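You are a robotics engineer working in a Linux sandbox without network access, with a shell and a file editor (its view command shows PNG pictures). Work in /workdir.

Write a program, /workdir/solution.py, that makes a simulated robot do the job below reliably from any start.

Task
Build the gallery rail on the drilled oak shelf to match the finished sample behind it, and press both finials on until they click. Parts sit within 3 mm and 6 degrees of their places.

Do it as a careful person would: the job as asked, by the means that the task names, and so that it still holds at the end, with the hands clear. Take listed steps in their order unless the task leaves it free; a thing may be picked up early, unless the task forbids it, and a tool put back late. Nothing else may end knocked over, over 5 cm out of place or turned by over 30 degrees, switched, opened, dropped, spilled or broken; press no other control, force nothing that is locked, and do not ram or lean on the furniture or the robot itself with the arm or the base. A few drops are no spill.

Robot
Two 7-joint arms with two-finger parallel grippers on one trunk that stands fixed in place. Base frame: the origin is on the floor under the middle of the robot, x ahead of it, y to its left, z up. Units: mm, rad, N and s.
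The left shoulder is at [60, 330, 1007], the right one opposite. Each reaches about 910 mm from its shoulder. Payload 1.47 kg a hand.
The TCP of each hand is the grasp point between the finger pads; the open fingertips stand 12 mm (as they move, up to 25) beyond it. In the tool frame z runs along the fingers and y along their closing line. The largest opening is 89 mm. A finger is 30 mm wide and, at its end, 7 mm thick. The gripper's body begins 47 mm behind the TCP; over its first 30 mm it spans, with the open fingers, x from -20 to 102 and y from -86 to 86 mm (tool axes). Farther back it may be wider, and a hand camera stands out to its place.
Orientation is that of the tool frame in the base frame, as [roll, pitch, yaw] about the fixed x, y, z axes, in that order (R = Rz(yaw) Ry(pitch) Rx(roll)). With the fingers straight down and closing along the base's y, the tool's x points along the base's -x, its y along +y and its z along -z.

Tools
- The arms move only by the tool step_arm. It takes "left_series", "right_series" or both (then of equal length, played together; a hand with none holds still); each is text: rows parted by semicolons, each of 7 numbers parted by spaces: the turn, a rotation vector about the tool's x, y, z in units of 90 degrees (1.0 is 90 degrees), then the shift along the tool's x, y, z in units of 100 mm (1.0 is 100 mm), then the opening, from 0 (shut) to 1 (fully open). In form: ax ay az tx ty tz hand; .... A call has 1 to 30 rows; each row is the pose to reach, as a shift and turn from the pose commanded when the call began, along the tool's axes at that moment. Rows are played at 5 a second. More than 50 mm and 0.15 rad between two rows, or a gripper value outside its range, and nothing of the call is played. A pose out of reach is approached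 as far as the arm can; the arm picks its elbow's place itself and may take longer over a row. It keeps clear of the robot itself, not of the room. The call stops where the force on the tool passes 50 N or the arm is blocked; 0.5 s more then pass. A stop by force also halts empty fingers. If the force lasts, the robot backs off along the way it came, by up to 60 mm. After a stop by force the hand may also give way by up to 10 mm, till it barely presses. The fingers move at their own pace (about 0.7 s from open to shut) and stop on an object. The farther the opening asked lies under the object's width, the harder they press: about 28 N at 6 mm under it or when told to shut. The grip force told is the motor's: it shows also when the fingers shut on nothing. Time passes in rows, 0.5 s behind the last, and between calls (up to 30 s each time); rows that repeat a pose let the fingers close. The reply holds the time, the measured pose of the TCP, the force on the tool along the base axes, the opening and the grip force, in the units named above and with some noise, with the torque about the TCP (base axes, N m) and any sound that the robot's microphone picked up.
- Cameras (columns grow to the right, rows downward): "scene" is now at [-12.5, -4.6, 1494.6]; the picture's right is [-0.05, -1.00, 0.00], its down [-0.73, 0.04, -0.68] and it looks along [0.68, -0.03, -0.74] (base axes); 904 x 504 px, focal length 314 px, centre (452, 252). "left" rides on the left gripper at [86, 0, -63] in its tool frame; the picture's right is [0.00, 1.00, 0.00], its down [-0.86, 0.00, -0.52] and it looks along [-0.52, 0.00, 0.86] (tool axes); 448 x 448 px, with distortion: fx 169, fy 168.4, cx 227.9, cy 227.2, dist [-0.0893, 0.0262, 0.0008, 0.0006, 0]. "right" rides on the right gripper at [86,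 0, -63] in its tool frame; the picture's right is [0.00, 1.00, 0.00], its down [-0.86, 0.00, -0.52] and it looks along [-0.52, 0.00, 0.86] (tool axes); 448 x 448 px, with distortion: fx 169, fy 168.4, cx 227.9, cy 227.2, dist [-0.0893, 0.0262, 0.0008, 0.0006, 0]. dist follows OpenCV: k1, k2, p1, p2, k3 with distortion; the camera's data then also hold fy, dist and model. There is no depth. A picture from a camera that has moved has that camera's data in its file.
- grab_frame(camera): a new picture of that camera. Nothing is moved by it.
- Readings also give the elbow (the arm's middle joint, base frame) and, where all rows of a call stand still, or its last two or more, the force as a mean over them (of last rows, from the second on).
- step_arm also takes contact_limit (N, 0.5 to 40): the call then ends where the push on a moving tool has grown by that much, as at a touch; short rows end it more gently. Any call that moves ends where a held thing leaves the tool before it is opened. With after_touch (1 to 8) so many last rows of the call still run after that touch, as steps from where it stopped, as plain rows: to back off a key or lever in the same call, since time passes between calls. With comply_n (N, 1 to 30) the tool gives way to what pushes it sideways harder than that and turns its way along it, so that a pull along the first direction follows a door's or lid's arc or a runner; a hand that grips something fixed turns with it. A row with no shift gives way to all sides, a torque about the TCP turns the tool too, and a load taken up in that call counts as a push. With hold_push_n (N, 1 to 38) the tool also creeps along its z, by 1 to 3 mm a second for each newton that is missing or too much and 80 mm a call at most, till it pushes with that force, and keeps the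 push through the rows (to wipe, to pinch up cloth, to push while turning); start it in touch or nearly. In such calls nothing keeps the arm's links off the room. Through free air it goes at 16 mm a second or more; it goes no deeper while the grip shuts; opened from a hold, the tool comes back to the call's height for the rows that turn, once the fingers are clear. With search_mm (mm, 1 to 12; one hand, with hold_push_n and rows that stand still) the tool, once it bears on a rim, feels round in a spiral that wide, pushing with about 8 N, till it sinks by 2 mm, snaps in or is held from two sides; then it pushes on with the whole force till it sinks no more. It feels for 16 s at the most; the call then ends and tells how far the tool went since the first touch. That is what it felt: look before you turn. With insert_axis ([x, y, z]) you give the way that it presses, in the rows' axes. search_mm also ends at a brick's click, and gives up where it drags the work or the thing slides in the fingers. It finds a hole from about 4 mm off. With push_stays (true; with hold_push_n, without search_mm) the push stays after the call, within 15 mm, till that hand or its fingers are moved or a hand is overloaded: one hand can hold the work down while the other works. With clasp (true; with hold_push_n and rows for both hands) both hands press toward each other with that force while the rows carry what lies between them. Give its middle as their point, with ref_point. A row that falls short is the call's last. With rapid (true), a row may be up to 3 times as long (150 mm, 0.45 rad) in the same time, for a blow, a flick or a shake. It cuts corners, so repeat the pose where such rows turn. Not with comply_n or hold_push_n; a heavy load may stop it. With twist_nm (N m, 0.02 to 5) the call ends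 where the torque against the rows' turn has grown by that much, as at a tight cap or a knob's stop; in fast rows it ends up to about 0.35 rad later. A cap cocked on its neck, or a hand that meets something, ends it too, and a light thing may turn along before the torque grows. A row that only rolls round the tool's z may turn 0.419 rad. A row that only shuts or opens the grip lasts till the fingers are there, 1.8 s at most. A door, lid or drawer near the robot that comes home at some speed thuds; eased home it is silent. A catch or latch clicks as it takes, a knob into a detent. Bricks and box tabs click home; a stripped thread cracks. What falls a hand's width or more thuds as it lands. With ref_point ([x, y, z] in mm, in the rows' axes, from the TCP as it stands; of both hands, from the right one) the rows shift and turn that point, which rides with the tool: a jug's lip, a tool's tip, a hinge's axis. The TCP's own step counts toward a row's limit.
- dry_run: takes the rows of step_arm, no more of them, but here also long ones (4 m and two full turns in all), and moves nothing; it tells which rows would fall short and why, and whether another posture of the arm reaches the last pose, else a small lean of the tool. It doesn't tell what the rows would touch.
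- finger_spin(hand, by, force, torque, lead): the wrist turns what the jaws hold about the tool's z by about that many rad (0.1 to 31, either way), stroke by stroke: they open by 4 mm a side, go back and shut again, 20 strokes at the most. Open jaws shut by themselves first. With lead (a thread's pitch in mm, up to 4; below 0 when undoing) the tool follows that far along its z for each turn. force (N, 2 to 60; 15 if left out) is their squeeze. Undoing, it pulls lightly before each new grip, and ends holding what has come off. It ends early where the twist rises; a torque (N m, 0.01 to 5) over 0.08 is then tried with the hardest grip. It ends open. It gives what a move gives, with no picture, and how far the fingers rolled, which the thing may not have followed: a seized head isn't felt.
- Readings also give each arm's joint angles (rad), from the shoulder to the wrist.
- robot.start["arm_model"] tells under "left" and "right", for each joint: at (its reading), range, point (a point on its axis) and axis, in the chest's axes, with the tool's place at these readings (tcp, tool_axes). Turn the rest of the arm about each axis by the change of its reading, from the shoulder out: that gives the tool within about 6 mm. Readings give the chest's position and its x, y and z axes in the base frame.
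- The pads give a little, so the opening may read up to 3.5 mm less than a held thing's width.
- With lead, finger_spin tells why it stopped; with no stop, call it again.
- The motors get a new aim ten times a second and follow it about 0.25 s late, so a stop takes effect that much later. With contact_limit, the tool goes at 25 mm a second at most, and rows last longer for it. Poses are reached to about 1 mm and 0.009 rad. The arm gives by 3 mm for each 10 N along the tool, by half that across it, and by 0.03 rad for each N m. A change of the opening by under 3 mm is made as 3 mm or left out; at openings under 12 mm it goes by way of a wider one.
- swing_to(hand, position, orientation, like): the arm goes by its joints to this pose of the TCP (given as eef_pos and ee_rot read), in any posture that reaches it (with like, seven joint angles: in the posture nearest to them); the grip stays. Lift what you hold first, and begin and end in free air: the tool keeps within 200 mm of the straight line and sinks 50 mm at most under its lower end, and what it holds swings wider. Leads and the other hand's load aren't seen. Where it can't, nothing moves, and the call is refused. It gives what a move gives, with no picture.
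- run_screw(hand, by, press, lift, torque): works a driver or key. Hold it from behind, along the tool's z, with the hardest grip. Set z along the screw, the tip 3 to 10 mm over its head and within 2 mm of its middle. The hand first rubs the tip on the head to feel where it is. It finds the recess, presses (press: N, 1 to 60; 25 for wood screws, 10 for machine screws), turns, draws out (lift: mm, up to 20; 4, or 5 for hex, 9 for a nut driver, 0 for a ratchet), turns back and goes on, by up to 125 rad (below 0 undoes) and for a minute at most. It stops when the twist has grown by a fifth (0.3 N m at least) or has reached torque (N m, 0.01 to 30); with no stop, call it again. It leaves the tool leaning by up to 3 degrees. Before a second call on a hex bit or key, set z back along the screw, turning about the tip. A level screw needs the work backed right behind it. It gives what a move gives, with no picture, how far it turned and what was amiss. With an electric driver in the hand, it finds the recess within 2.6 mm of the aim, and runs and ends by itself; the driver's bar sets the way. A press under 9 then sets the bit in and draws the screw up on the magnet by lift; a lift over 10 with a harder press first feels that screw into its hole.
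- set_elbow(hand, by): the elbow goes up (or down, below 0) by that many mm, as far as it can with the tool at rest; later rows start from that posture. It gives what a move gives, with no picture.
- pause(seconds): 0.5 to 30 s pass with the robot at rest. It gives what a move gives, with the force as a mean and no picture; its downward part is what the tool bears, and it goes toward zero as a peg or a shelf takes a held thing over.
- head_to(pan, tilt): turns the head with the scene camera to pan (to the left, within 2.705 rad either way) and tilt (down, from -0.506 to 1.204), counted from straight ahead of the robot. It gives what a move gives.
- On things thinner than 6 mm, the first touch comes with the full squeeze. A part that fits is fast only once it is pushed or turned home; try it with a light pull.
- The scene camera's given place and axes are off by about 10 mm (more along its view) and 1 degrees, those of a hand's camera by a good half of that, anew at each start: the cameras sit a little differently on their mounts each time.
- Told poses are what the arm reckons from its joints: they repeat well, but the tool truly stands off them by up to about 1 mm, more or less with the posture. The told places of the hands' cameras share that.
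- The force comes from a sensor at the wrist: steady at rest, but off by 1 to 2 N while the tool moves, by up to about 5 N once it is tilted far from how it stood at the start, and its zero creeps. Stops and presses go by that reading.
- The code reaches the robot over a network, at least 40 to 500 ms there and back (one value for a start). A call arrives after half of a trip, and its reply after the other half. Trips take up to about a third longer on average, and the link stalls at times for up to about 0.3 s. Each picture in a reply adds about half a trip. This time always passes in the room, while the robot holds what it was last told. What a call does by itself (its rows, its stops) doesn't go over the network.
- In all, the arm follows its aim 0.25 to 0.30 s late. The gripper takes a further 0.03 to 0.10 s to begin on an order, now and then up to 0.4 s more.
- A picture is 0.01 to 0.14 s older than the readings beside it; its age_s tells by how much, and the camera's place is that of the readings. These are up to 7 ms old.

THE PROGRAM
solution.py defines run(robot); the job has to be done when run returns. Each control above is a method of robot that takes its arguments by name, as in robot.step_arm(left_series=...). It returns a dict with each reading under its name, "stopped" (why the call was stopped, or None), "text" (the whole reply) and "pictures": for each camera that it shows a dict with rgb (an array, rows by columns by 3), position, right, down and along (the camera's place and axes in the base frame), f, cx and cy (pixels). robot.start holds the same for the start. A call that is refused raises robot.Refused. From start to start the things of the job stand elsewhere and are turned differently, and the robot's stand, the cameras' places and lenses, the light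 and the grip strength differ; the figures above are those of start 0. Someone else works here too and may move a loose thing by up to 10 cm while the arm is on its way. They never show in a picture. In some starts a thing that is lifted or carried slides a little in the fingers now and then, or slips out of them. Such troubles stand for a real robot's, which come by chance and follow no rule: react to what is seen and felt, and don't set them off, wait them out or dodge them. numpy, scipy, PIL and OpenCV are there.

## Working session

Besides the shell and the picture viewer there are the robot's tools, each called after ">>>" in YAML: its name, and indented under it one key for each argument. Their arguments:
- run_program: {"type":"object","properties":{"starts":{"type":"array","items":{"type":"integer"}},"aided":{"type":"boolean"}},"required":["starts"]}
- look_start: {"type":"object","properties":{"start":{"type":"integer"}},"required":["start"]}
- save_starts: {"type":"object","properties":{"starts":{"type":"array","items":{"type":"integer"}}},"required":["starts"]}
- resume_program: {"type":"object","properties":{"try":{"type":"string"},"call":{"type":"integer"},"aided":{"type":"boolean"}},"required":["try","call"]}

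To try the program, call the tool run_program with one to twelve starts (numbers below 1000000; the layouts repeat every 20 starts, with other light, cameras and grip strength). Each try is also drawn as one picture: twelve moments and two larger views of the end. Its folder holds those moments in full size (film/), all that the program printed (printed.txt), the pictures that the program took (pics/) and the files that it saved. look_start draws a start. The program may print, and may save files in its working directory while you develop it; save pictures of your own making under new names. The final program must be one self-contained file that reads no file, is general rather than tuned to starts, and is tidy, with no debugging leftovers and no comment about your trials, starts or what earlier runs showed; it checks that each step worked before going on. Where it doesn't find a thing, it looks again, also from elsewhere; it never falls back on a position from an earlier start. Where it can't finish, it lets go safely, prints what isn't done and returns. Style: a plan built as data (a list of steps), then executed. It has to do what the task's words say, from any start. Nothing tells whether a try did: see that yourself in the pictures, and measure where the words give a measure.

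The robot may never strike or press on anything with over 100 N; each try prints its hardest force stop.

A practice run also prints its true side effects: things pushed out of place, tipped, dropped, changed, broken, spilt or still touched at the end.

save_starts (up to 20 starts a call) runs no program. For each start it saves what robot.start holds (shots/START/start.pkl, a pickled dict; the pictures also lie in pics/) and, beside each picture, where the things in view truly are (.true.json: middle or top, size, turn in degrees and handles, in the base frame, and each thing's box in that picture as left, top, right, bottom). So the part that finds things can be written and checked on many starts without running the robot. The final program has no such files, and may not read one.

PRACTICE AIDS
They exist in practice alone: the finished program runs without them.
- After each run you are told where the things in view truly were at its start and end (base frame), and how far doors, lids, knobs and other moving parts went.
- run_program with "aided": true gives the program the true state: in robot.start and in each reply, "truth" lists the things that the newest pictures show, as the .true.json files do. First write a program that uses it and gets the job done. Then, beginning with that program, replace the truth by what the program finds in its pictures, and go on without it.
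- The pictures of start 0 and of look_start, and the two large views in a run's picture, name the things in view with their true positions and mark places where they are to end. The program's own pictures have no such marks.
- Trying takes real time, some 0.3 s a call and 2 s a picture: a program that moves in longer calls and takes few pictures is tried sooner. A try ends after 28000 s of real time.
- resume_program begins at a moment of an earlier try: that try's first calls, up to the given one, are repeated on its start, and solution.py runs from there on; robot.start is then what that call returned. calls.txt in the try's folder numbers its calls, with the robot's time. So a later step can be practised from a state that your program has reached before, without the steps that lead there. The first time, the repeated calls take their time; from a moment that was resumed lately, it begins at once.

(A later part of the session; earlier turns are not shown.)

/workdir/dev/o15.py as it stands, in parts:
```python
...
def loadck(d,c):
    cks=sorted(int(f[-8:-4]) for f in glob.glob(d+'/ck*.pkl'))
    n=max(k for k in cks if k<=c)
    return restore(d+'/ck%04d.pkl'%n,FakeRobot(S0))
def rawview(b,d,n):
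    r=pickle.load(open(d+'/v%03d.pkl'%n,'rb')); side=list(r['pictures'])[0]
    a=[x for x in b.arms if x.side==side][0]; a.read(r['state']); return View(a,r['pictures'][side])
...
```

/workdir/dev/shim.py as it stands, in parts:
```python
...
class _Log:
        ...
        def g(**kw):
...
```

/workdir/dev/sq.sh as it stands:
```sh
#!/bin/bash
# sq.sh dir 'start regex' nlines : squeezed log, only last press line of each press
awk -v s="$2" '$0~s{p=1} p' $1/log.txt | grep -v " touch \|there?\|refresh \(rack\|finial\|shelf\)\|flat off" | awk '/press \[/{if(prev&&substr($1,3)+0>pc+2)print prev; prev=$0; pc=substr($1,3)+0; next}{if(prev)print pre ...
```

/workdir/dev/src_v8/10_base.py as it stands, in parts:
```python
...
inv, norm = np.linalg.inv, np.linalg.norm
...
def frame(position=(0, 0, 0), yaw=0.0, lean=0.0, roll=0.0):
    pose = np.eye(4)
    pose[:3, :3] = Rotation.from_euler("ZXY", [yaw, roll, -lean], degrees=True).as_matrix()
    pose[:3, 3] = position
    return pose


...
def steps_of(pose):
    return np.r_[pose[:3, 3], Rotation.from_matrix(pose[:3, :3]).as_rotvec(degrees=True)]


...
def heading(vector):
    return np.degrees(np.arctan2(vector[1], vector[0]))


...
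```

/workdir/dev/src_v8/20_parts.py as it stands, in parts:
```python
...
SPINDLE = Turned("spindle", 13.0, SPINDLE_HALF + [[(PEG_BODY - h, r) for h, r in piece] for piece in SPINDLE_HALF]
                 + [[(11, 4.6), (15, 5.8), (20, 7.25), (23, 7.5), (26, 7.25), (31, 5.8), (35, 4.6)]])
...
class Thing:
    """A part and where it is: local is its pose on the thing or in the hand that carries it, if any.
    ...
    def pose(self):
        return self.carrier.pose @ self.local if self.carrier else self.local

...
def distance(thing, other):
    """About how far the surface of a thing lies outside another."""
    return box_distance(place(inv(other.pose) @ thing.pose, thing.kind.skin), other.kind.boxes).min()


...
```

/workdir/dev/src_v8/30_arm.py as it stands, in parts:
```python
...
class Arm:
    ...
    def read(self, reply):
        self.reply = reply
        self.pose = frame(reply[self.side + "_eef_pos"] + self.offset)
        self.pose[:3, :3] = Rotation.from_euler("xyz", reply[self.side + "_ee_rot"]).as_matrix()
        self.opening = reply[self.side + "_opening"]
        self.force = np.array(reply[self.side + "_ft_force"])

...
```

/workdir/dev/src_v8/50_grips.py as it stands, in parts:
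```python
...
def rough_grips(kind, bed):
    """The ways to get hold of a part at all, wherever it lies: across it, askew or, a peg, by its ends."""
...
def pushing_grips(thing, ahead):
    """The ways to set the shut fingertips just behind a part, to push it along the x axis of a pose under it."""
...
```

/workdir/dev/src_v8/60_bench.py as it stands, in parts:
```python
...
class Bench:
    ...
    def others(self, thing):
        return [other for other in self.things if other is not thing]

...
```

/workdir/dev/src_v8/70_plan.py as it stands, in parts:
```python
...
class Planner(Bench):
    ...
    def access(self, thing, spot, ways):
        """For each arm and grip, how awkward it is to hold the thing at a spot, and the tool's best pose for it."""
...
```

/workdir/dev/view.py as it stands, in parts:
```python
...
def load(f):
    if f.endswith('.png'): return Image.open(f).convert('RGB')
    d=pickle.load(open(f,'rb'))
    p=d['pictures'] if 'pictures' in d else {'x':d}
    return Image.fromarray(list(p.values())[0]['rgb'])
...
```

```bash
cd /workdir; dev/sq.sh runs/040_start413 '^.c348 ' 40 170; cat dev/src/60_bench.py
```

```text
[c348 v74 t710] STOP stopped in row 4 (left hand): the held thing left the tool; the commanded pose is now the 
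[c348 v74 t710] TROUBLE the spindle slipped out of the fingers
[c372 v83 t747] refresh long rail [0.66 -0.33 0.89 0.07 0.03 -0. ] 0.98
[c372 v83 t747] refresh short rail [0.07 -0.1 -0.9 -0. 0. 0. ] 0.95
[c372 v83 t747] refresh short rail [-0.39 0.11 -1.01 -0. -0.05 0.32] 0.90
[c372 v83 t747] refresh spindle [-0.72 4.53 1.41 -0. 0. -0.18] 0.50
[c380 v86 t764] fit 0.90 [-1. 0. -0. 747.3]
[c380 v86 t764] lead spindle 0.94 [732.41 265.31 739.15 5.27 -2.74] -> 1.00 [732.19 265.28 747.3 ] [-1. 0. -0.] 
[c380 v86 t764] FOUND spindle [732.19 265.28 747.3 ] None
[c386 v89 t774] fit 0.91 [-1. 0. 0. 746.99]
[c386 v89 t774] lead spindle 0.73 [678.2 267.47 739.05 4.21 2.37] -> 1.00 [680.9 271.07 746.99] [-1. 0. 0.] 
[c386 v89 t774] FOUND spindle [680.9 271.07 746.99] None
[c386 v89 t774] ===== stand a post 0.00 left [675.49 455.69 787.03] [10.24 11.99 -0.01] grip [-5.14 -0.9 48.54] 36.00 -> [683.33 218.96 789.66] [-10.02 11.75 -0.18]
[c394 v90 t794] gripped 19.10 [0.6 0. 0.4] [0.27 0.29 -0.37 -0.08 0.1 -0.04]
[c397 v91 t799] in hand [-0.04 0.63 -0.25 0.57 -0.47 0.14] 0.96 at [635.64 290.89 791.62]
[c405 v92 t810] put [0. 0.] from [-0.21 0.06 13.7 -0.01 0.23 -0.13]
[c407 v92 t816] put at [-0.55 0.07 0.1 0.1 0.25 -0.11] 19.10
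[c411 v93 t822] TROUBLE no way to stand a spindle
[c435 v102 t867] refresh long rail [-0.93 0.56 -0.68 -0.07 0.01 -0.03] 0.98
[c435 v102 t867] refresh short rail [0.28 0.04 -0.47 -0.01 -0.02 0. ] 0.94
[c435 v102 t867] refresh short rail [-0.39 0.36 -0.09 0.01 0.04 -0.36] 0.94
[c435 v102 t867] refresh spindle [-0.07 -0.18 -0.38 -0. 0.01 -0.31] 0.87
[c435 v102 t867] refresh spindle [0.22 -0.2 0.49 0. -0.02 0.46] 0.92
[c435 v102 t867] TROUBLE no way to stand a spindle
[c459 v111 t916] refresh long rail [0.31 -0.24 0.22 0.02 0.01 0.04] 0.98
[c459 v111 t916] refresh short rail [-0.39 -0.08 -0.93 0. 0.01 -0.02] 0.96
[c459 v111 t916] refresh short rail [0.78 -0.47 -1.02 0. 0. 0.06] 0.91
[c459 v111 t916] refresh spindle [-0.11 0.06 0.47 -0. 0.01 0.31] 0.88
[c459 v111 t916] refresh spindle [-0.36 -0.03 0.78 -0. 0. 0.43] 0.86
[c459 v111 t916] TROUBLE no way to stand a spindle
[c483 v120 t966] refresh long rail [0.48 -0.32 0.42 0.06 0.02 -0.02] 0.98
[c483 v120 t966] refresh short rail [0.08 0.01 -1.21 -0.01 -0.01 -0.03] 0.93
[c483 v120 t966] refresh short rail [-0.1 0.06 -1.22 0. 0.01 0.19] 0.90
[c483 v120 t966] refresh spindle [0.43 0.15 0.21 -0. 0.01 -0.21] 0.90
[c483 v120 t966] refresh spindle [0.68 0.33 -0.22 0. -0. -0.15] 0.90
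[c483 v120 t966] TROUBLE no way to stand a spindle
[c507 v129 t1014] refresh long rail [-0.7 0.36 -0.75 -0.04 0.01 0.07] 0.98
[c507 v129 t1014] refresh short rail [0.19 -0.16 -0.8 -0. -0.03 0.18] 0.89
[c507 v129 t1014] refresh short rail [-0.81 0.17 -0.26 0.02 0.06 -0.07] 0.93
[c507 v129 t1014] refresh spindle [-0.13 -0.34 -0.4 -0. 0.03 -0.05] 0.89
# ---------------------------------------------------------------- the bench: what is where

TABLE_GUESS, TABLE_END, CLUTTER_HEIGHT = 740.0, 210.0, 110.0
TRACE, FAINT, HUNCH, SURE = 0.38, 0.45, 0.62, 0.85


class Bench:
    """Finds the parts and keeps track of them."""

    def __init__(self, robot):
        self.arms = [Arm(robot, "left"), Arm(robot, "right")]
        self.things, self.shelf, self.rack = [], None, None
        self.table, self.clutter = TABLE_GUESS, np.zeros(CHART_SHAPE, bool)
        self.failed_grips, self.used_spots = [], []

    @property
    def resting(self):
        return [thing for thing in self.things if not isinstance(thing.carrier, Arm)]

    @property
    def floor(self):
        """The height that an empty hand keeps above on its way."""
        return max([self.table + 90] + [thing.corners[:, 2].max() for thing in self.resting]) + 14

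    def relief(self):
        """The chart of heights that a loaded hand keeps above on its way."""
        chart = np.maximum(relief_of(self.resting, self.table), self.table + CLUTTER_HEIGHT * self.clutter)
        return ndimage.maximum_filter(chart, 13) + 12

    @property
    def open_table(self):
        """The chart of where parts can lie: off the clutter, and short of the table's end beyond the rack."""
        return ~self.clutter & (np.arange(*AREA[:, 1], CELL) < self.rack.middle[1] + TABLE_END)

    def others(self, thing):
        return [other for other in self.things if other is not thing]

    def use(self, arm):
        for other in self.arms:
            if other is not arm:
                other.park(self.floor)

    def look_from(self, arm, position, yaw=None, lean=20):
        self.use(arm)
        position = np.array(position, float)
        pose = arm.eye(position, arm.bearing(position) if yaw is None else yaw, lean)
        arm.travel(pose, min(self.floor, pose[2, 3]), FULL_GAP)
        return arm.look()

    def overview(self, arm, shift=0.0):
        return [self.look_from(arm, (640 + shift, arm.sign * y + shift, self.table + 300)) for y in (400, 130)]

    @staticmethod
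    def nearest(views, point, count=1):
        """The views of one camera that show a point best."""
        views = sorted(views, key=lambda view: norm(view.camera[:3, 3] - point) + 1e3 * ~view.shows(point[None])[0])
        return [view for view in views if view.arm is views[0].arm][:count]

    # ------------------------------------------------------------ the first look

    def survey(self):
        """Finds the shelf, fits each camera's seat on it, then finds the rack and all parts."""
        for arm in self.arms:
            arm.park(self.floor)
        views = [view for arm in self.arms for view in self.calibrate(arm)]
        for shift in (40, -40, None):
            if self.find_rack(views):
                break
            if shift is None:
                raise Trouble("the rack was not found")
            views = [view for arm in self.arms for view in self.overview(arm, shift)]
        self.map_clutter(views, 50)
        self.find_missing(views)
        self.map_clutter(views, 10)

    def calibrate(self, arm):
        for shift in (0, 40, -40):
            views = self.overview(arm, shift)
            level = self.table + SHELF_HEIGHT
            _, middle, yaw = match(woodiness(plan_view(views, level)), 160, 400)
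            guesses = [frame((*middle, level), yaw + turn) for turn in (0, 180)]
            pose, share = best_fit(SHELF, guesses, views[1:], [], np.array([20, 20, 20, 1, 1, 5]), spans=(16, 8, 4, 2))
            note("shelf", steps_of(pose), share)  #D
            if share > 0.8:
                break
        else:
            raise Trouble("the shelf was not found")
        shelf, side = Thing(SHELF, frame((*pose[:2, 3], level), heading(pose[:, 0]))), arm.sign
        close = [self.look_from(arm, shelf.pose[:3, 3] + (x, side * y, z), side * yaw, lean)
                 for x, y, z, yaw, lean in ((-70, 20, 210, -20, 20), (-30, 60, 190, 65, 15),
                                            (0, 80, 170, -15, -12), (-50, 90, 210, -95, 42))]
        shelf.local, share = fit(shelf, views[1:] + close, [], np.array([10, 10, 10, 0.2, 0.2, 5]),
                                 spans=(16, 8, 4, 2, 2), mount_spread=np.array([8, 8, 15, 1, 1, 1]))
        note("calibrated", arm.side, steps_of(shelf.pose), share, steps_of(arm.mount))  #D
        if share < 0.7:
            raise Trouble(f"the {arm.side} camera could not be fitted to the shelf")
        if self.shelf is None:
            self.shelf, self.table = shelf, shelf.pose[2, 3] - SHELF_HEIGHT
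            self.things.append(shelf)
        else:
            arm.offset = self.shelf.pose[:3, 3] - shelf.pose[:3, 3]
            arm.aim = frame(arm.offset) @ arm.aim
            arm.read(arm.reply)
            for view in views:
                view.tool = frame(arm.offset) @ view.tool
        return views

    def find_rack(self, views):
        """Finds the rack, and tells the dark posts in it from the spindles."""
        chart = woodiness(plan_view(views, self.table + RACK_HEIGHT))
        blank(chart, self.shelf, 7)
        _, middle, yaw = match(chart, 84, 200)
        self.rack = Thing(RACK, frame((*middle, self.table + RACK_HEIGHT), yaw))
        pegs = [Thing(POST, frame(hole), self.rack) for hole in RACK_HOLES]
        view, = self.nearest(views, self.rack.middle)
        self.rack.local, share = fit(self.rack, [view], pegs, LOOSE)
        note("rack", steps_of(self.rack.pose), share)  #D
        if share < 0.6:
            return False
        light = [sample(view.rgb, view.pixels(place(peg.pose, np.outer((38, 42, 46), UP)))[None])[..., 0].mean()
                 for peg in pegs]
        note("peg light", np.array(light))  #D
        for index in np.argsort(light)[PARTS[POST]:]:
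            pegs[index].kind = SPINDLE
        self.things += [self.rack] + pegs
        return True

    def map_clutter(self, views, least):
        """Charts whatever is at least so wide and is neither table, mat nor a known thing."""
        rgb = plan_view(views, self.table)
        clutter = np.uint8((woodiness(rgb) > 0.8) | (rgb[..., 1] > 1.6 * np.median(rgb[..., 1])))
        for thing in self.things:
            blank(clutter, thing, 35)
        self.clutter = cv2.morphologyEx(clutter, cv2.MORPH_OPEN, np.ones([int(least / CELL)] * 2, np.uint8)) > 0

    def room(self, points, ignore=None):
        """How far points on the table lie from anything that is not bare table."""
        bare = np.uint8(self.open_table)
        for thing in self.others(ignore):
            blank(bare, thing, 0)
        return look_up(ndimage.distance_transform_edt(np.pad(bare[1:-1, 1:-1], 1)) * CELL, points)

    # ------------------------------------------------------------ looking again

    def grounded(self, kind, pose):
        return raised(pose, max(0, self.table - place(pose, kind.corners)[:, 2].min()))

    def refresh(self, thing, views):
        """Measures a loose part anew; tells whether it is about where it was believed to be."""
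        pose, share = fit(thing, views, self.others(thing), LOOSE)
        note("refresh", thing.kind.name, steps_of(frame(-thing.middle) @ pose @ inv(thing.pose) @ frame(thing.middle)), share)  #D
        found = share > (0.4 if thing.carrier else 0.7)
        if found:
            thing.put(self.grounded(thing.kind, pose), thing.carrier)
        return found

    def refresh_base(self, base, views, point):
        """The same for shelf or rack, exact at one point: the camera may be a little off in height and tilt.

        A view may show only one edge, so the base is taken to have moved far only if that fits clearly better.
        """
        pivot = frame(point)
        near, far = (fit(base, views, self.others(base), spread, pivot) for spread in (UNMOVED, ASLANT))
        pose, share = far if far[1] > near[1] + 0.04 else near
        step = steps_of(inv(pivot) @ pose @ inv(base.pose) @ pivot)
        note("refresh", base.kind.name, step, share)  #D
        if share > 0.4:
            base.local = pivot @ nudge(step * [1, 1, 0, 0, 0, 1]) @ inv(pivot) @ base.pose
        return share > 0.4

    @staticmethod
    def is_there(thing, views):
        """Whether a peg hides the dark dot of its hole, or a finial the pale rail round its pin."""
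        rings = [thing.pose[:3, 3] + np.c_[radius * RING[::2], np.zeros(12)] for radius in (1.2, 6.8)]
        colours = [sample(view.rgb, view.pixels(np.array(rings))) for view in views
                   if view.shows(rings[0]).all() and unit(view.camera[:3, 3] - rings[0][0])[2] > 0.6]
        if thing.kind is FINIAL:
            signs = [np.median(redness(outer) / outer[:, 1]) / 0.0002 for _, outer in colours]
        else:
            signs = [np.median(inner[:, 0]) / np.sort(outer[:, 0])[2] / 0.62 for inner, outer in colours]
        note("   there?", thing.kind.name, thing.pose[:3, 3], np.array(signs))  #D
        return not signs or np.median(signs) > 1

    def free_holes(self, kind):
        """The spots in the shelf and the rack that no peg is known to stand in."""
        spots = [Thing(kind, frame(hole), base) for base, holes in ((self.shelf, SHELF.holes), (self.rack, RACK_HOLES))
                 for hole in holes]
        return [spot for spot in spots if not any(thing.pegged and same_place(thing, spot) for thing in self.things)]

    def take_stock(self, shift, seats):
        """Looks the whole bench over, forgets the parts that are gone and searches for all that are missing."""
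        views = []
        for arm in sorted(self.arms, key=lambda arm: arm.parked):
            spots = [self.shelf.middle + (0, arm.sign * y, 0) for y in (20, 130)]
            spots += [self.rack.middle] if self.rack.middle[1] * arm.sign > 0 else []
            views += [self.look_from(arm, (x + shift / 2, y + shift / 2, self.floor + 112)) for x, y, _ in spots]
            views += self.overview(arm, shift)
        for base in (self.shelf, self.rack):
            self.find_base(base, views)
        self.things = [thing for thing in self.things if thing.kind not in PARTS or self.confirm(thing, views)]
        self.find_missing(views, seats)

    def confirm(self, thing, views):
        """Whether a part is still where it was believed to be; a loose one is measured anew."""
        near = self.nearest(views, thing.middle, 2)
        if thing.rough or not thing.carrier:
            return not thing.rough and self.refresh(thing, near)
        if thing.kind.round:
            return self.is_there(thing, views if thing.pegged else near)
        return fit(thing, near, self.others(thing), LOOSE)[1] > 0.4

    def find_base(self, base, views):
        """Follows the shelf or the rack to where it now stands."""
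        if self.refresh_base(base, self.nearest(views, base.middle, 2), base.middle):
            return
        chart = woodiness(plan_view(views, base.pose[2, 3]))
        blank(chart, self.rack if base is self.shelf else self.shelf, 7)
        _, middle, yaw = match(chart, *np.ptp(base.kind.corners, axis=0)[:2])
        before, turn = base.local, wrap(2 * (yaw - heading(base.pose[:, 0]))) / 2
        base.local = frame((*middle, before[2, 3]), heading(before[:, 0]) + turn)
        if not self.refresh_base(base, self.nearest(views, base.middle, 2), base.middle):
            base.local = before
            raise Trouble(f"the {base.kind.name} was not found")

    def find_missing(self, views, seats=()):
        """Searches for the parts that are not accounted for, the large ones first."""
        wood = np.max([woodiness(plan_view(views, self.table + height)) for height in (10, 30)], axis=0) > 0.5
        wood &= ndimage.binary_erosion(self.open_table, iterations=8, border_value=1)
        cells = AREA[0] + 2 * CELL * np.argwhere(wood[::2, ::2])
        for kind, count in PARTS.items():
            for _ in range(count - sum(thing.kind is kind for thing in self.things)):
                self.find(kind, views, cells, [seat for seat in seats if seat.kind is kind])

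    def find(self, kind, views, cells, seats):
        """Follows up the leads to one part. It may also have dropped into a hole, or onto one of the seats."""
        if kind in PEGS:
            seats = [spot for spot in self.free_holes(kind) if self.is_there(spot, views)]
        elif kind is FINIAL:
            seats = [seat for seat in seats if self.is_there(seat, self.nearest(views, seat.middle, 2))]
        found = [(HUNCH, Thing(kind, seat.local, seat.carrier, rough=not kind.round)) for seat in seats]
        for lead, spot in Search(kind, views, self.things, self.table).leads(cells, 4):
            if lead > TRACE:
                score, thing = self.examine(kind, spot)
                note("lead", kind.name, lead, spot, "->", score, thing.middle, thing.pose[2, :3], "rough" * thing.rough)  #D
                found += [(score, thing)] if score > FAINT else []
                if score - self.doubt(thing) > SURE:
                    break
        if found:
            self.things.append(max(found, key=lambda lead: lead[0] - self.doubt(lead[1]))[1])
        note("FOUND" if found else "NOT FOUND", kind.name, self.things[-1].middle, self.things[-1].carrier and "seat")  #D

    def doubt(self, thing):
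        """Grows with each time that the fingers failed to take something at about that place."""
        return 0.09 * sum(norm(pose[:2, 3] - thing.middle[:2]) < 45 for pose in self.failed_grips)

    def examine(self, kind, spot):
        """Looks at a lead from close by: how sure it is that the part lies there, and the part as measured."""
        arm = min(self.arms, key=lambda arm: norm(arm.shoulder - spot[:3]))
        views = [self.look_from(arm, (*(spot[:2] + 45 * side), self.floor + 112)) for side in RING[4::8]]
        search = Search(kind, views, self.things, self.table)
        (score, spot), bed = max(((search.hone(spot, bed), bed) for bed in kind.beds), key=lambda lead: lead[0][0])
        thing = Thing(kind, poses_of(spot[None])[0] @ bed, rough=True)
        if spot[2] - self.table < (20 if kind.round else 6) and (kind.round or abs(spot[4]) < 900 / search.length):
            shifts = PITCH * np.arange(-2, 3) if kind is LONG_RAIL else [0]
            turns = [0] if kind is LONG_RAIL else range(0, 360, 45 if kind is FINIAL else 180)
            guesses = [frame((*spot[:2], self.table), spot[3] + turn) @ frame((shift, 0, 0)) @ bed
                       for bed, shift, turn in itertools.product(kind.beds, shifts, turns)]
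            pose, share = best_fit(kind, guesses, views, self.things, LOOSE, spans=(6, 3, 2, 2))
            note("   fit", share, pose[2])  #D
            if share > 0.75 and place(pose, kind.corners)[:, 2].min() < self.table + 5:
                return 1.0, Thing(kind, self.grounded(kind, pose))
        return score, thing
```

View /workdir/runs/040_start413/film.png

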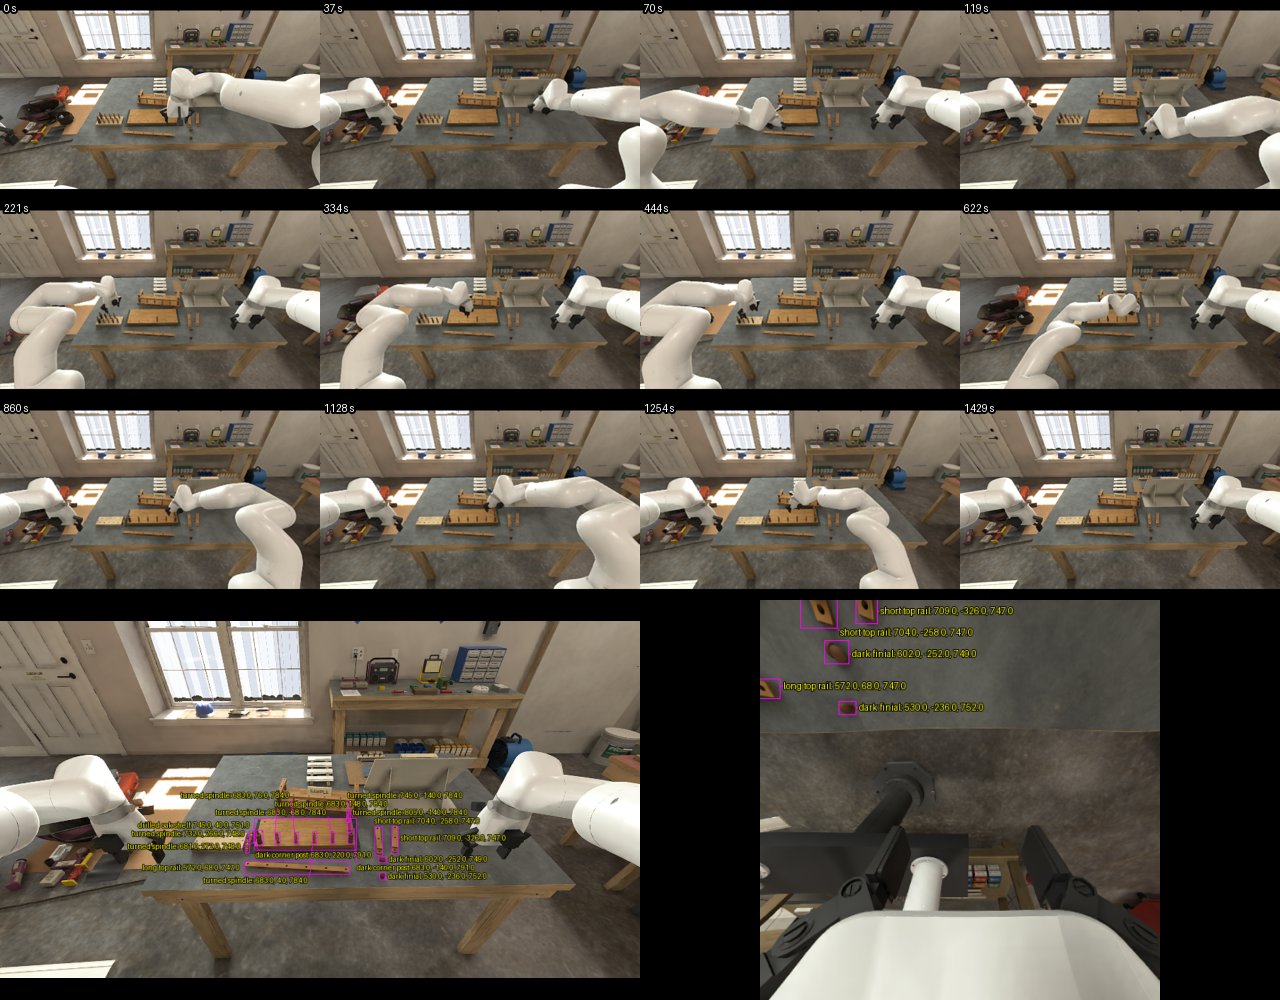

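```bash
cd /workdir; cat dev/o15.py | head -50; ls runs/040_start413/pics | sed -n '84,90p'; cat dev/src/20_parts.py
```

```text
exec(open('/workdir/dev/off.py').read())
import re,os
def loadck(d,c):
    cks=sorted(int(f[-8:-4]) for f in glob.glob(d+'/ck*.pkl'))
    n=max(k for k in cks if k<=c)
    return restore(d+'/ck%04d.pkl'%n,FakeRobot(S0))
def rawview(b,d,n):
    r=pickle.load(open(d+'/v%03d.pkl'%n,'rb')); side=list(r['pictures'])[0]
    a=[x for x in b.arms if x.side==side][0]; a.read(r['state']); return View(a,r['pictures'][side])
def fit_local(thing,views,others,spread,pivot,reach):
    global find_edges
    fe=find_edges
    def fe2(view,th,pose,o,span):
        m=fe(view,th,pose,o,span)
        if m is None: return m
        k=norm(place(pose,m.points)-pivot[:3,3],axis=1)<reach
        return Marks(m.view,*[x[k] for x in m[1:]])
    find_edges=fe2
    try: return fit(thing,views,others,spread,pivot)
    finally: find_edges=fe
if __name__=='__main__':
  for d in sys.argv[1:]:
    L=open(d+'/log.txt').read().split('\n'); goal=None
    for i,l in enumerate(L):
        m=re.match(r'\[c(\d+) v(\d+) t\d+\] (.*)',l)
        if not m: continue
        c,v,t=int(m[1]),int(m[2]),m[3]
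        if t.startswith('====='): goal=np.array(t.split('-> [')[1].split(']')[0].split(),float); head=t; seen=False
        if t.startswith('in hand'): seen=True
        if t.startswith('refresh shelf') and seen:
            seen=False
            b=loadck(d,c); V=rawview(b,d,v-1); V0=rawview(b,d,v-2); sh=b.shelf
            piv=frame((*goal[:2],sh.pose[2,3]+(0 if 'stand' in head else 60))); loc=place(inv(sh.pose),piv[None,:3,3])
            puts=[]
            for l2 in L[i:]:
                if '=====' in l2: break
                if '] put' in l2: puts.append(l2)
            O=b.others(sh)
            base,_=fit(sh,[V],O,RESTING); p0=place(base,loc)[0]
            out=[]
            for name,(p,s) in dict(six=fit(sh,[V],O,np.array([10,10,1,.3,.3,10]),piv),near=fit_local(sh,[V],O,RESTING,piv,130),look6=fit(sh,[V0],O,np.array([10,10,1,.3,.3,10]),piv),looknear=fit_local(sh,[V0],O,RESTING,piv,130)).items():
                out.append('%s %s %.2f'%(name,(place(p,loc)[0]-p0),s))
            to=np.array(puts[-1].split(' to [')[1].split(']')[0].split(),float)[:3] if puts else np.zeros(3)
            print(c,head[6:22],V.arm.side[0],'%3.0f'%tool_angles(V.tool)[1],len(puts),'to',to,' | '.join(out))
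145_right.png
147_right.json
147_right.png
149_right.json
149_right.png
154_left.json
154_left.png
# ---------------------------------------------------------------- the parts

RING = np.stack([np.cos(np.arange(24) * np.pi / 12), np.sin(np.arange(24) * np.pi / 12)], axis=1)
UP = np.array([0.0, 0.0, 1.0])


def corners(box):
    return np.array(list(itertools.product(*np.transpose(box))), float)


def lattice(box, spacing):
    lines = [np.linspace(low, high, int((high - low) / spacing) + 2) for low, high in np.transpose(box)]
    return np.array(list(itertools.product(*lines)))


def along_loop(loop, spacing):
    """Evenly spaced points along a closed line, and its direction at each."""
    sides = np.roll(loop, -1, axis=0) - loop
    ends = np.cumsum(norm(sides, axis=1))
    stations = np.arange(spacing / 2, ends[-1], spacing)
    side = np.searchsorted(ends, stations)
    tangents = unit(sides[side])
    return loop[side] + sides[side] - (ends[side] - stations)[:, None] * tangents, tangents


def crosses(eye, points, boxes, margin=0.0, reach=np.inf):
    """Which lines of sight from the eye through the points meet a box; reach 1 ends them at the points."""
    grown = boxes + [[-margin], [margin]]
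    times = (grown[:, :, None] - eye) / (points - eye + 1e-9)
    enter, leave = times.min(axis=1).max(axis=-1), times.max(axis=1).min(axis=-1)
    return ((enter < leave) & (leave > 0) & (enter < reach)).any(axis=0)


def box_distance(points, boxes):
    """How far points lie outside the nearest of some boxes."""
    nearest = np.inf
    for low, high in boxes:
        nearest = np.minimum(nearest, np.maximum(low - points, points - high).max(axis=-1))
    return nearest


class Turned:
    """A part from the lathe, as convex pieces of (height, radius); height 0 is the face that it stands on.

    Its beds are the ways it can rest on a flat top, as poses over the origin with its length along x.
    """
    round = True

    def __init__(self, name, width, pieces, dark=False):
        self.name, self.width, self.dark = name, width, dark
        self.pieces = [np.array([(*(r * spoke), h) for h, r in piece for spoke in RING]) for piece in pieces]
        self.boxes = np.array([[piece.min(axis=0), piece.max(axis=0)] for piece in self.pieces])
        self.corners = np.vstack([piece[::6] for piece in self.pieces])
        self.foot, self.top = self.corners[:, 2].min(), self.corners[:, 2].max()
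        self.radius = self.corners[:, 0].max()
        self.skin = np.vstack([piece[::3] for piece in self.pieces]
                              + [lattice([(0, 0, self.foot), (0, 0, self.top)], 5)])
        lying = frame((0, 0, self.radius), 0, -90) @ frame((0, 0, -(self.foot + self.top) / 2))
        self.beds = [lying] if self.foot < 0 else [frame(), lying]

    def outline(self, eye, up):
        """Points of the outline seen from the eye, the outline's direction there, and which are hole rims."""
        ahead = unit([0, 0, self.top / 2] - eye)
        right = unit(np.cross(ahead, [0.3, 0.5, 0.1]))
        axes = np.stack([right, np.cross(right, ahead)], axis=1)

        def flat(points):
            return np.float32(100 * (points - eye) @ axes / dot(points - eye, ahead))

        loops = [piece[cv2.convexHull(flat(piece), returnPoints=False)[:, 0]] for piece in self.pieces]
        points, tangents = [], []
        for loop in loops:
            own, directions = along_loop(loop, 1.2)
            others = [flat(other) for other in loops if other is not loop]
            beside = flat(own + 0.5 * unit(np.cross(directions, eye - own)))
            free = [all(cv2.pointPolygonTest(other, tuple(spot.tolist()), False) < 0 for other in others)
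                    for spot in beside]
            points.append(own[free])
            tangents.append(directions[free])
        points = np.vstack(points)
        return points, np.vstack(tangents), np.zeros(len(points), bool)


class Plank:
    """A flat part, as boxes with holes through them; its beds are flat, on either side and upside down."""
    round = dark = False

    def __init__(self, name, boxes, holes, bore=3.3):
        self.name, self.boxes, self.holes = name, np.array(boxes, float), np.array(holes, float)
        self.corners = np.vstack([corners(box) for box in self.boxes])
        self.foot, self.top = self.corners[:, 2].min(), self.corners[:, 2].max()
        self.width = np.ptp(self.corners[:, 1])
        centred = frame((0, 0, -(self.foot + self.top) / 2))
        turned = [frame(roll=roll) @ centred for roll in (0, 90, -90, 180)]
        self.beds = [raised(pose, -place(pose, self.corners)[:, 2].min()) for pose in turned]
        self.faces = [self.upper_edges(bed, bore) for bed in self.beds]
        self.skin = np.vstack([points[~in_hole] for points, _, in_hole in self.faces[::3]])

    def upper_edges(self, bed, bore):
        boxes = np.sort(place(bed, self.boxes), axis=1)
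        rims = [along_loop(corners(box)[[1, 5, 7, 3]], 4.0) for box in boxes]
        count = sum(len(points) for points, _ in rims)
        for x, y, _ in place(bed, self.holes) if abs(bed[2, 2]) > 0.5 else ():
            top = max(high[2] for low, high in boxes if low[0] < x < high[0])
            rims.append(along_loop((x, y, top) + np.c_[bore * RING[::-1], np.zeros(24)], 1.0))
        points, tangents = (np.vstack(part) for part in zip(*rims))
        return place(inv(bed), points), tangents @ bed[:3, :3], np.arange(len(points)) >= count

    def outline(self, eye, up):
        """As for a turned part, but only the upper edges, which stay sharp in any light."""
        index = np.argmax([bed[2, :3] @ up for bed in self.beds])
        points, tangents, in_hole = self.faces[index]
        beside = points + 0.6 * np.cross(tangents, self.beds[index][2, :3])
        keep = ~np.where(in_hole, crosses(eye, points, self.boxes, -0.2, 1.0), crosses(eye, beside, self.boxes))
        return points[keep], tangents[keep], in_hole[keep]


PEG_BODY, RAIL_HEIGHT, SHELF_HEIGHT, RACK_HEIGHT, PITCH = 46.0, 14.0, 21.0, 18.0, 72.0
TENON = [(-10, 2.3), (-9, 3.1), (0, 3.1)]
SPINDLE_HALF = [TENON, [(0, 6.5), (7, 6.5)], [(7, 5.5), (10, 5.5), (11, 4.6)]]
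SPINDLE = Turned("spindle", 13.0, SPINDLE_HALF + [[(PEG_BODY - h, r) for h, r in piece] for piece in SPINDLE_HALF]
                 + [[(11, 4.6), (15, 5.8), (20, 7.25), (23, 7.5), (26, 7.25), (31, 5.8), (35, 4.6)]])
POST = Turned("post", 20.0, [TENON, [(0, 10), (23, 10), (PEG_BODY, 10)],
                             [(PEG_BODY, 3.1), (58, 3.1), (69, 3.1), (70, 2.3)]], dark=True)
FINIAL = Turned("finial", 19.0, [[(0, 9), (3.5, 9), (5.5, 7.5)],
                                 [(5, 7.2), (9, 8.9), (13, 9.3), (17, 8.5), (21, 5.9), (23.5, 2.3)]], dark=True)
SHORT_RAIL = Plank("short rail", [[(-72, -10, 0), (-51.6, 10, 7)], [(-51.6, -10, 0), (72, 10, 14)]],
                   [(x, 0, 0) for x in (-62, 0, 60)], 3.6)
LONG_RAIL = Plank("long rail", [[(-190, -10, 7), (-169.6, 10, 14)], [(-169.6, -10, 0), (169.6, 10, 14)],
                                [(169.6, -10, 7), (190, 10, 14)]],
                  [(x, 0, 0) for x in (-180, -108, -36, 36, 108, 180)], 3.6)
SHELF = Plank("shelf", [[(-80, -200, -19), (80, 200, 0)]],
              [(-62, y, 0) for y in (-180, -108, -36, 36, 108, 180)]
              + [(x, y, 0) for x in (0, 60) for y in (-180, 180)])
RACK_HOLES = [(x, y, 0) for x in (-24, 24) for y in (-72, -36, 0, 36, 72)]
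RACK = Plank("rack", [[(-42, -100, -RACK_HEIGHT), (42, 100, 0)]], RACK_HOLES + [(0, -92, 0), (0, 92, 0)])
PARTS = {LONG_RAIL: 1, SHORT_RAIL: 2, POST: 2, SPINDLE: 8, FINIAL: 2}
PEGS = (POST, SPINDLE)


class Thing:
    """A part and where it is: local is its pose on the thing or in the hand that carries it, if any.

    A rough thing was not measured well enough for anything but to be laid on the bare table.
    """

    def __init__(self, kind, local, carrier=None, rough=False):
        self.kind, self.local, self.carrier, self.rough = kind, local, carrier, rough

    @property
    def pose(self):
        return self.carrier.pose @ self.local if self.carrier else self.local

    def put(self, pose, carrier):
        self.local, self.carrier = inv(carrier.pose) @ pose if carrier else pose, carrier

    @property
    def corners(self):
        return place(self.pose, self.kind.corners)

    @property
    def middle(self):
        return place(self.pose, np.array([[0, 0, (self.kind.foot + self.kind.top) / 2]]))[0]

    @property
    def bed(self):
        return max(self.kind.beds, key=lambda bed: bed[2, :3] @ self.pose[2, :3])

    @property
    def upright(self):
        return self.pose[2, 2] > 0.8

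    @property
    def overturned(self):
        return not (self.kind.round or self.upright)

    @property
    def pegged(self):
        return self.kind in PEGS and isinstance(self.carrier, Thing)


def same_place(thing, other):
    return norm(thing.middle - other.middle) < 12


def distance(thing, other):
    """About how far the surface of a thing lies outside another."""
    return box_distance(place(inv(other.pose) @ thing.pose, thing.kind.skin), other.kind.boxes).min()


def fingertip(gap):
    """How far the fingertips stand beyond the TCP."""
    return np.sqrt(55 ** 2 - (gap / 2 - 9) ** 2) - 29.9


def hand_boxes(gap):
    """The fingers, then the rest of the hand, as boxes in the tool frame."""
    half, tip = gap / 2, fingertip(gap)
    finger = np.array([[(-15, half, tip - 12), (15, half + 7, tip)], [(-15, half, tip - 42), (15, half + 15, tip - 12)],
                       [(-15, half + 2, tip - 55), (15, half + 30, tip - 42)],
                       [(-15, half + 2, -50), (15, np.clip(half + 47, 60, 87), tip - 55)]])
    other = np.sort(finger * [1, -1, 1], axis=1)
    body = [[(-28, -56, -100), (34, 56, -47)], [(-45, -58, -290), (45, 58, -100)],
            [(-61, -22, -130), (-28, 22, -84)], [(74, -17, -106), (117, 17, -68)]]
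    return np.vstack([finger, other, body])
```

```bash
cd /workdir; cat dev/off.py; cd dev; cat > o40.py <<'EOF'
exec(open('/workdir/dev/o15.py').read().split("if __name__")[0])
import time
d='/workdir/runs/040_start413'
b=loadck(d,411)
V=rawview(b,d,85)
from PIL import Image
Image.fromarray(np.uint8(np.clip(pickle.load(open(d+'/v085.pkl','rb'))['pictures']['left']['rgb'],0,255))).resize((896,896),Image.LANCZOS).save('/workdir/dev/v.png')
print('shelf',steps_of(b.shelf.pose),'rack',steps_of(b.rack.pose))
for t in b.unplaced:
    if t.kind is SPINDLE:
        print(t.middle,heading(t.pose[:,2]),[(o.kind.name,round(distance(t,o),1)) for o in b.others(t) if distance(t,o)<25])
        grips,level=rough_grips(t.kind,t.bed),t.pose@inv(t.bed)
        least={o:min(distance(t,o),0)-2 for o in b.others(t)}
        for yaw in heading(level[:,0])+np.arange(0,360,90):
            ahead=frame(level[:3,3],yaw)
            track=[Thing(t.kind,frame(s*ahead[:3,0])@t.pose,rough=True) for s in range(0,131,10)]
            res=[]
            for count,spot in enumerate(track):
                blk=[o.kind.name for o in least if distance(spot,o)<least[o]]
                if blk: res.append((count,blk)); break
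                if count in (1,2,3,4,6,9,13):
                    cost=b.access(t,spot,grips)[0]+[g.cost for g in grips]
                    res.append((count,round(np.sort(cost,axis=None)[3],1)))
            c,_=b.access(t,track[0],pushing_grips(t,ahead))
            print('  yaw',round(yaw),res,'push start cost',c.min())
EOF
python o40.py
```

```text
import sys,glob,pickle,time
sys.path.insert(0,'/workdir/dev')
src=''.join(open(f).read() for f in sorted(glob.glob('/workdir/dev/src/*.py')))
exec(compile(src+open('/workdir/dev/shim.py').read(),'core','exec'))
from PIL import Image, ImageDraw
np.set_printoptions(precision=2,suppress=True,linewidth=170)
class FakeRobot:
    def __init__(s,start): s.start=start
S0=pickle.load(open('/workdir/shots/0/start.pkl','rb'))
class Run:
    def __init__(s,d):
        s.d=d; s.arms={}; s.raw={}
        for f in sorted(glob.glob(d+'/v*.pkl')):
            r=pickle.load(open(f,'rb')); n=int(f[-7:-4]); s.raw[n]=r
            side=list(r['pictures'])[0]
            if side!='scene' and side not in s.arms:
                st=dict(r['state']); st['pictures']=r['pictures']; st['arm_model']=S0['arm_model']
                s.arms[side]=Arm(FakeRobot(st),side)
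    def side(s,n): return list(s.raw[n]['pictures'])[0]
    def view(s,n):
        r=s.raw[n]; a=s.arms[s.side(n)]; a.read(r['state']); return View(a,r['pictures'][a.side])
    def truth(s,n=0):
        T=s.raw[n]['truth']; return T['things'] if isinstance(T,dict) else T
def draw(view,things,others=(),scale=2,crop=None,span=2):
    im=Image.fromarray(np.clip(view.rgb*1.4,0,255).astype(np.uint8))
    l,t=0,0
    if crop is not None:
        l,t=int(crop[0]),int(crop[1]); im=im.crop(tuple(int(c) for c in crop))
    im=im.resize((im.width*scale,im.height*scale),Image.BICUBIC); D=ImageDraw.Draw(im)
    for th in things:
        m=find_edges(view,th,th.pose,[o for o in others if o is not th],span)
        if m is None: continue
        for p,n,o,c in zip(m.pixels,m.normals,m.offsets,m.clear):
            q=(p-[l,t]+0.5)*scale; D.ellipse([q[0]-.8,q[1]-.8,q[0]+.8,q[1]+.8],fill=(0,255,255) if c else (255,0,0))
            if c and scale>3:
                q=(p+n*o-[l,t]+0.5)*scale; D.point([q[0],q[1]],fill=(255,255,0))
    return im
def sheet(ims,cols,out='/workdir/dev/v.png'):
    w=max(i.width for i in ims); h=max(i.height for i in ims)
    W=Image.new('RGB',(w*min(cols,len(ims)),h*((len(ims)+cols-1)//cols)))
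    for i,im in enumerate(ims): W.paste(im,((i%cols)*w,(i//cols)*h))
    W.save(out)
def calib(r,ns):
    t=r.truth()[0]; V=[r.view(n) for n in ns]
    sh=Thing(SHELF,frame((*t['centre'][:2],761),t['yaw']+90))
    sh.local,share=fit(sh,V,[],np.array([10,10,10,.2,.2,5]),spans=(14,8,4,2,2),mount_spread=np.array([8,8,15,1,1,1]))
    return sh
def around(v,p,w):
    c=v.pixels(np.array([p]))[0]; return (c[0]-w,c[1]-w,c[0]+w,c[1]+w)
RESTING = np.array([10, 10, 0.05, 0.01, 0.01, 10])
shelf [745.38  38.85 759.96  -0.18   0.25   0.12] rack [700.63 383.89 757.04  -0.01   0.01   0.28]
[732.19 265.28 747.3 ] 4.10127428216224 [('shelf', np.float64(18.4)), ('rack', np.float64(11.2)), ('spindle', np.float64(1.6))]
  yaw 4 [(1, np.float64(inf)), (2, np.float64(inf)), (3, np.float64(4.0)), (4, np.float64(3.3)), (6, np.float64(3.1)), (9, np.float64(2.0)), (13, np.float64(1.3))] push start cost inf
  yaw 94 [(1, ['spindle'])] push start cost inf
  yaw 184 [(1, np.float64(inf)), (2, ['spindle'])] push start cost 0.0049310285353785675
  yaw 274 [(1, np.float64(inf)), (2, np.float64(inf)), (3, ['shelf'])] push start cost inf
[680.9  271.07 746.99] 9.471171106336685 [('shelf', np.float64(22.2)), ('rack', np.float64(2.6)), ('spindle', np.float64(1.4))]
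  yaw 9 [(1, np.float64(inf)), (2, np.float64(inf)), (3, ['rack'])] push start cost 0.0010280916453978839
  yaw 99 [(1, ['rack'])] push start cost inf
  yaw 189 [(1, np.float64(inf)), (2, np.float64(2.8)), (3, np.float64(1.9)), (4, np.float64(1.3)), (6, ['long rail'])] push start cost inf
  yaw 279 [(1, np.float64(inf)), (2, np.float64(inf)), (3, ['shelf'])] push start cost inf
```

View /workdir/dev/v.png

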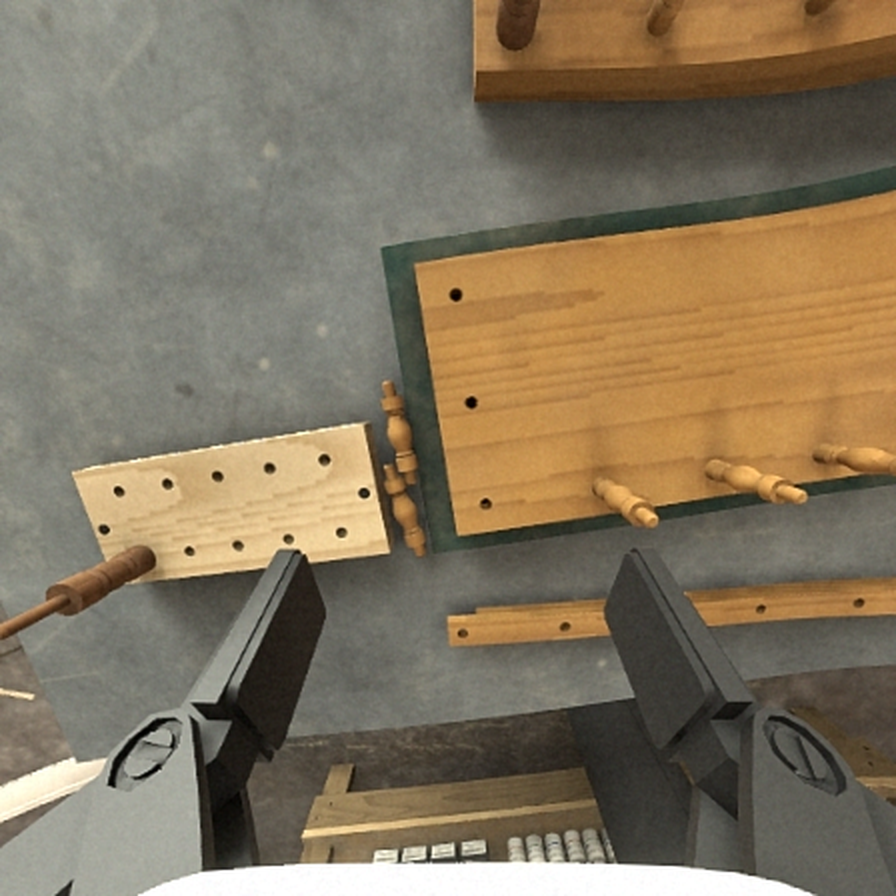

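```bash
cd /workdir/dev; for f in o23 o24 o25 o26 o30 o31 o32 o33 o34 o35 o36; do echo "== $f: $(wc -l < $f.py)"; sed -n '2,4p' $f.py | cut -c1-150; done; cat shim.py | sed -n '1,200p' | grep -n "def \|class "
```

```text
== o23: 26
import time
n=0
for d in sorted(glob.glob('/workdir/runs/02[3]_*')):
== o24: 20
for f in sorted(glob.glob('/workdir/runs/02[2-9]*/log.txt')+glob.glob('/workdir/runs/03*/log.txt')):
    d=f[:-8]; L=open(f).read().split('\n'); head=None
    for i,l in enumerate(L):
== o25: 18
def cases(pat):
  for d in sorted(glob.glob('/workdir/runs/'+pat)):
    if not os.path.exists(d+'/log.txt'): continue
== o26: 12
rows=[]
for pat in ('023*','024*','032*'):
  for d,c,b,V,me in cases(pat):
== o30: 5
for c in (427,494,518):
  b=loadck('/workdir/runs/034_start256',c)
  thing=[t for t in b.unplaced if t.kind is SHORT_RAIL and t.overturned][0]
== o31: 25
rows=[]
for d in sorted(glob.glob('/workdir/runs/02[3-9]*')+glob.glob('/workdir/runs/03*')):
    if not os.path.exists(d+'/log.txt') or not glob.glob(d+'/ck*'): continue
== o32: 15
R=pickle.load(open('/tmp/fin.pkl','rb'))
def feats(c):
    ring,ref=c
== o33: 23
import builtins
out=[]
def note(*a): out.append(a)
== o34: 11
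for s,c in (('290',405),('234',520),('243',470),('261',450)):
    d='/workdir/runs/035_start'+s
    c=[int(re.match(r'\[c(\d+)',l)[1]) for l in open(d+'/log.txt') if '===== lay the long' in l][0]
== o35: 9
for s in range(20):
    f=glob.glob('/workdir/shots/%d/pics/*scene*.true.json'%s)
    if not f: continue
== o36: 9
import glob,time
for s in ('290','234','243'):
    d='/workdir/runs/035_start'+s
6:class _Log:
7:    def __init__(s, robot):
9:    def __getattr__(s, name):
11:        def g(**kw):
34:    def dump(s): _pk.dump(s.moves, open('moves.pkl', 'wb'))
37:def _ni(s,r): _oi(s,r); _LOG[0]=s
39:def note(*a):
44:def _kinds(): return {k.name:k for k in (SPINDLE,POST,FINIAL,SHORT_RAIL,LONG_RAIL,SHELF,RACK)}
45:def checkpoint(b):
49:    class P(_pk.Pickler):
50:        def persistent_id(s,o):
56:        def reducer_override(s,o):
64:def restore(path,robot):
65:    class U(_pk.Unpickler):
66:        def persistent_load(s,p):
72:def bare_arm(robot,side):
77:def true_near(arm):
82:def truth_of(robot):
85:def report(text,leg):
```

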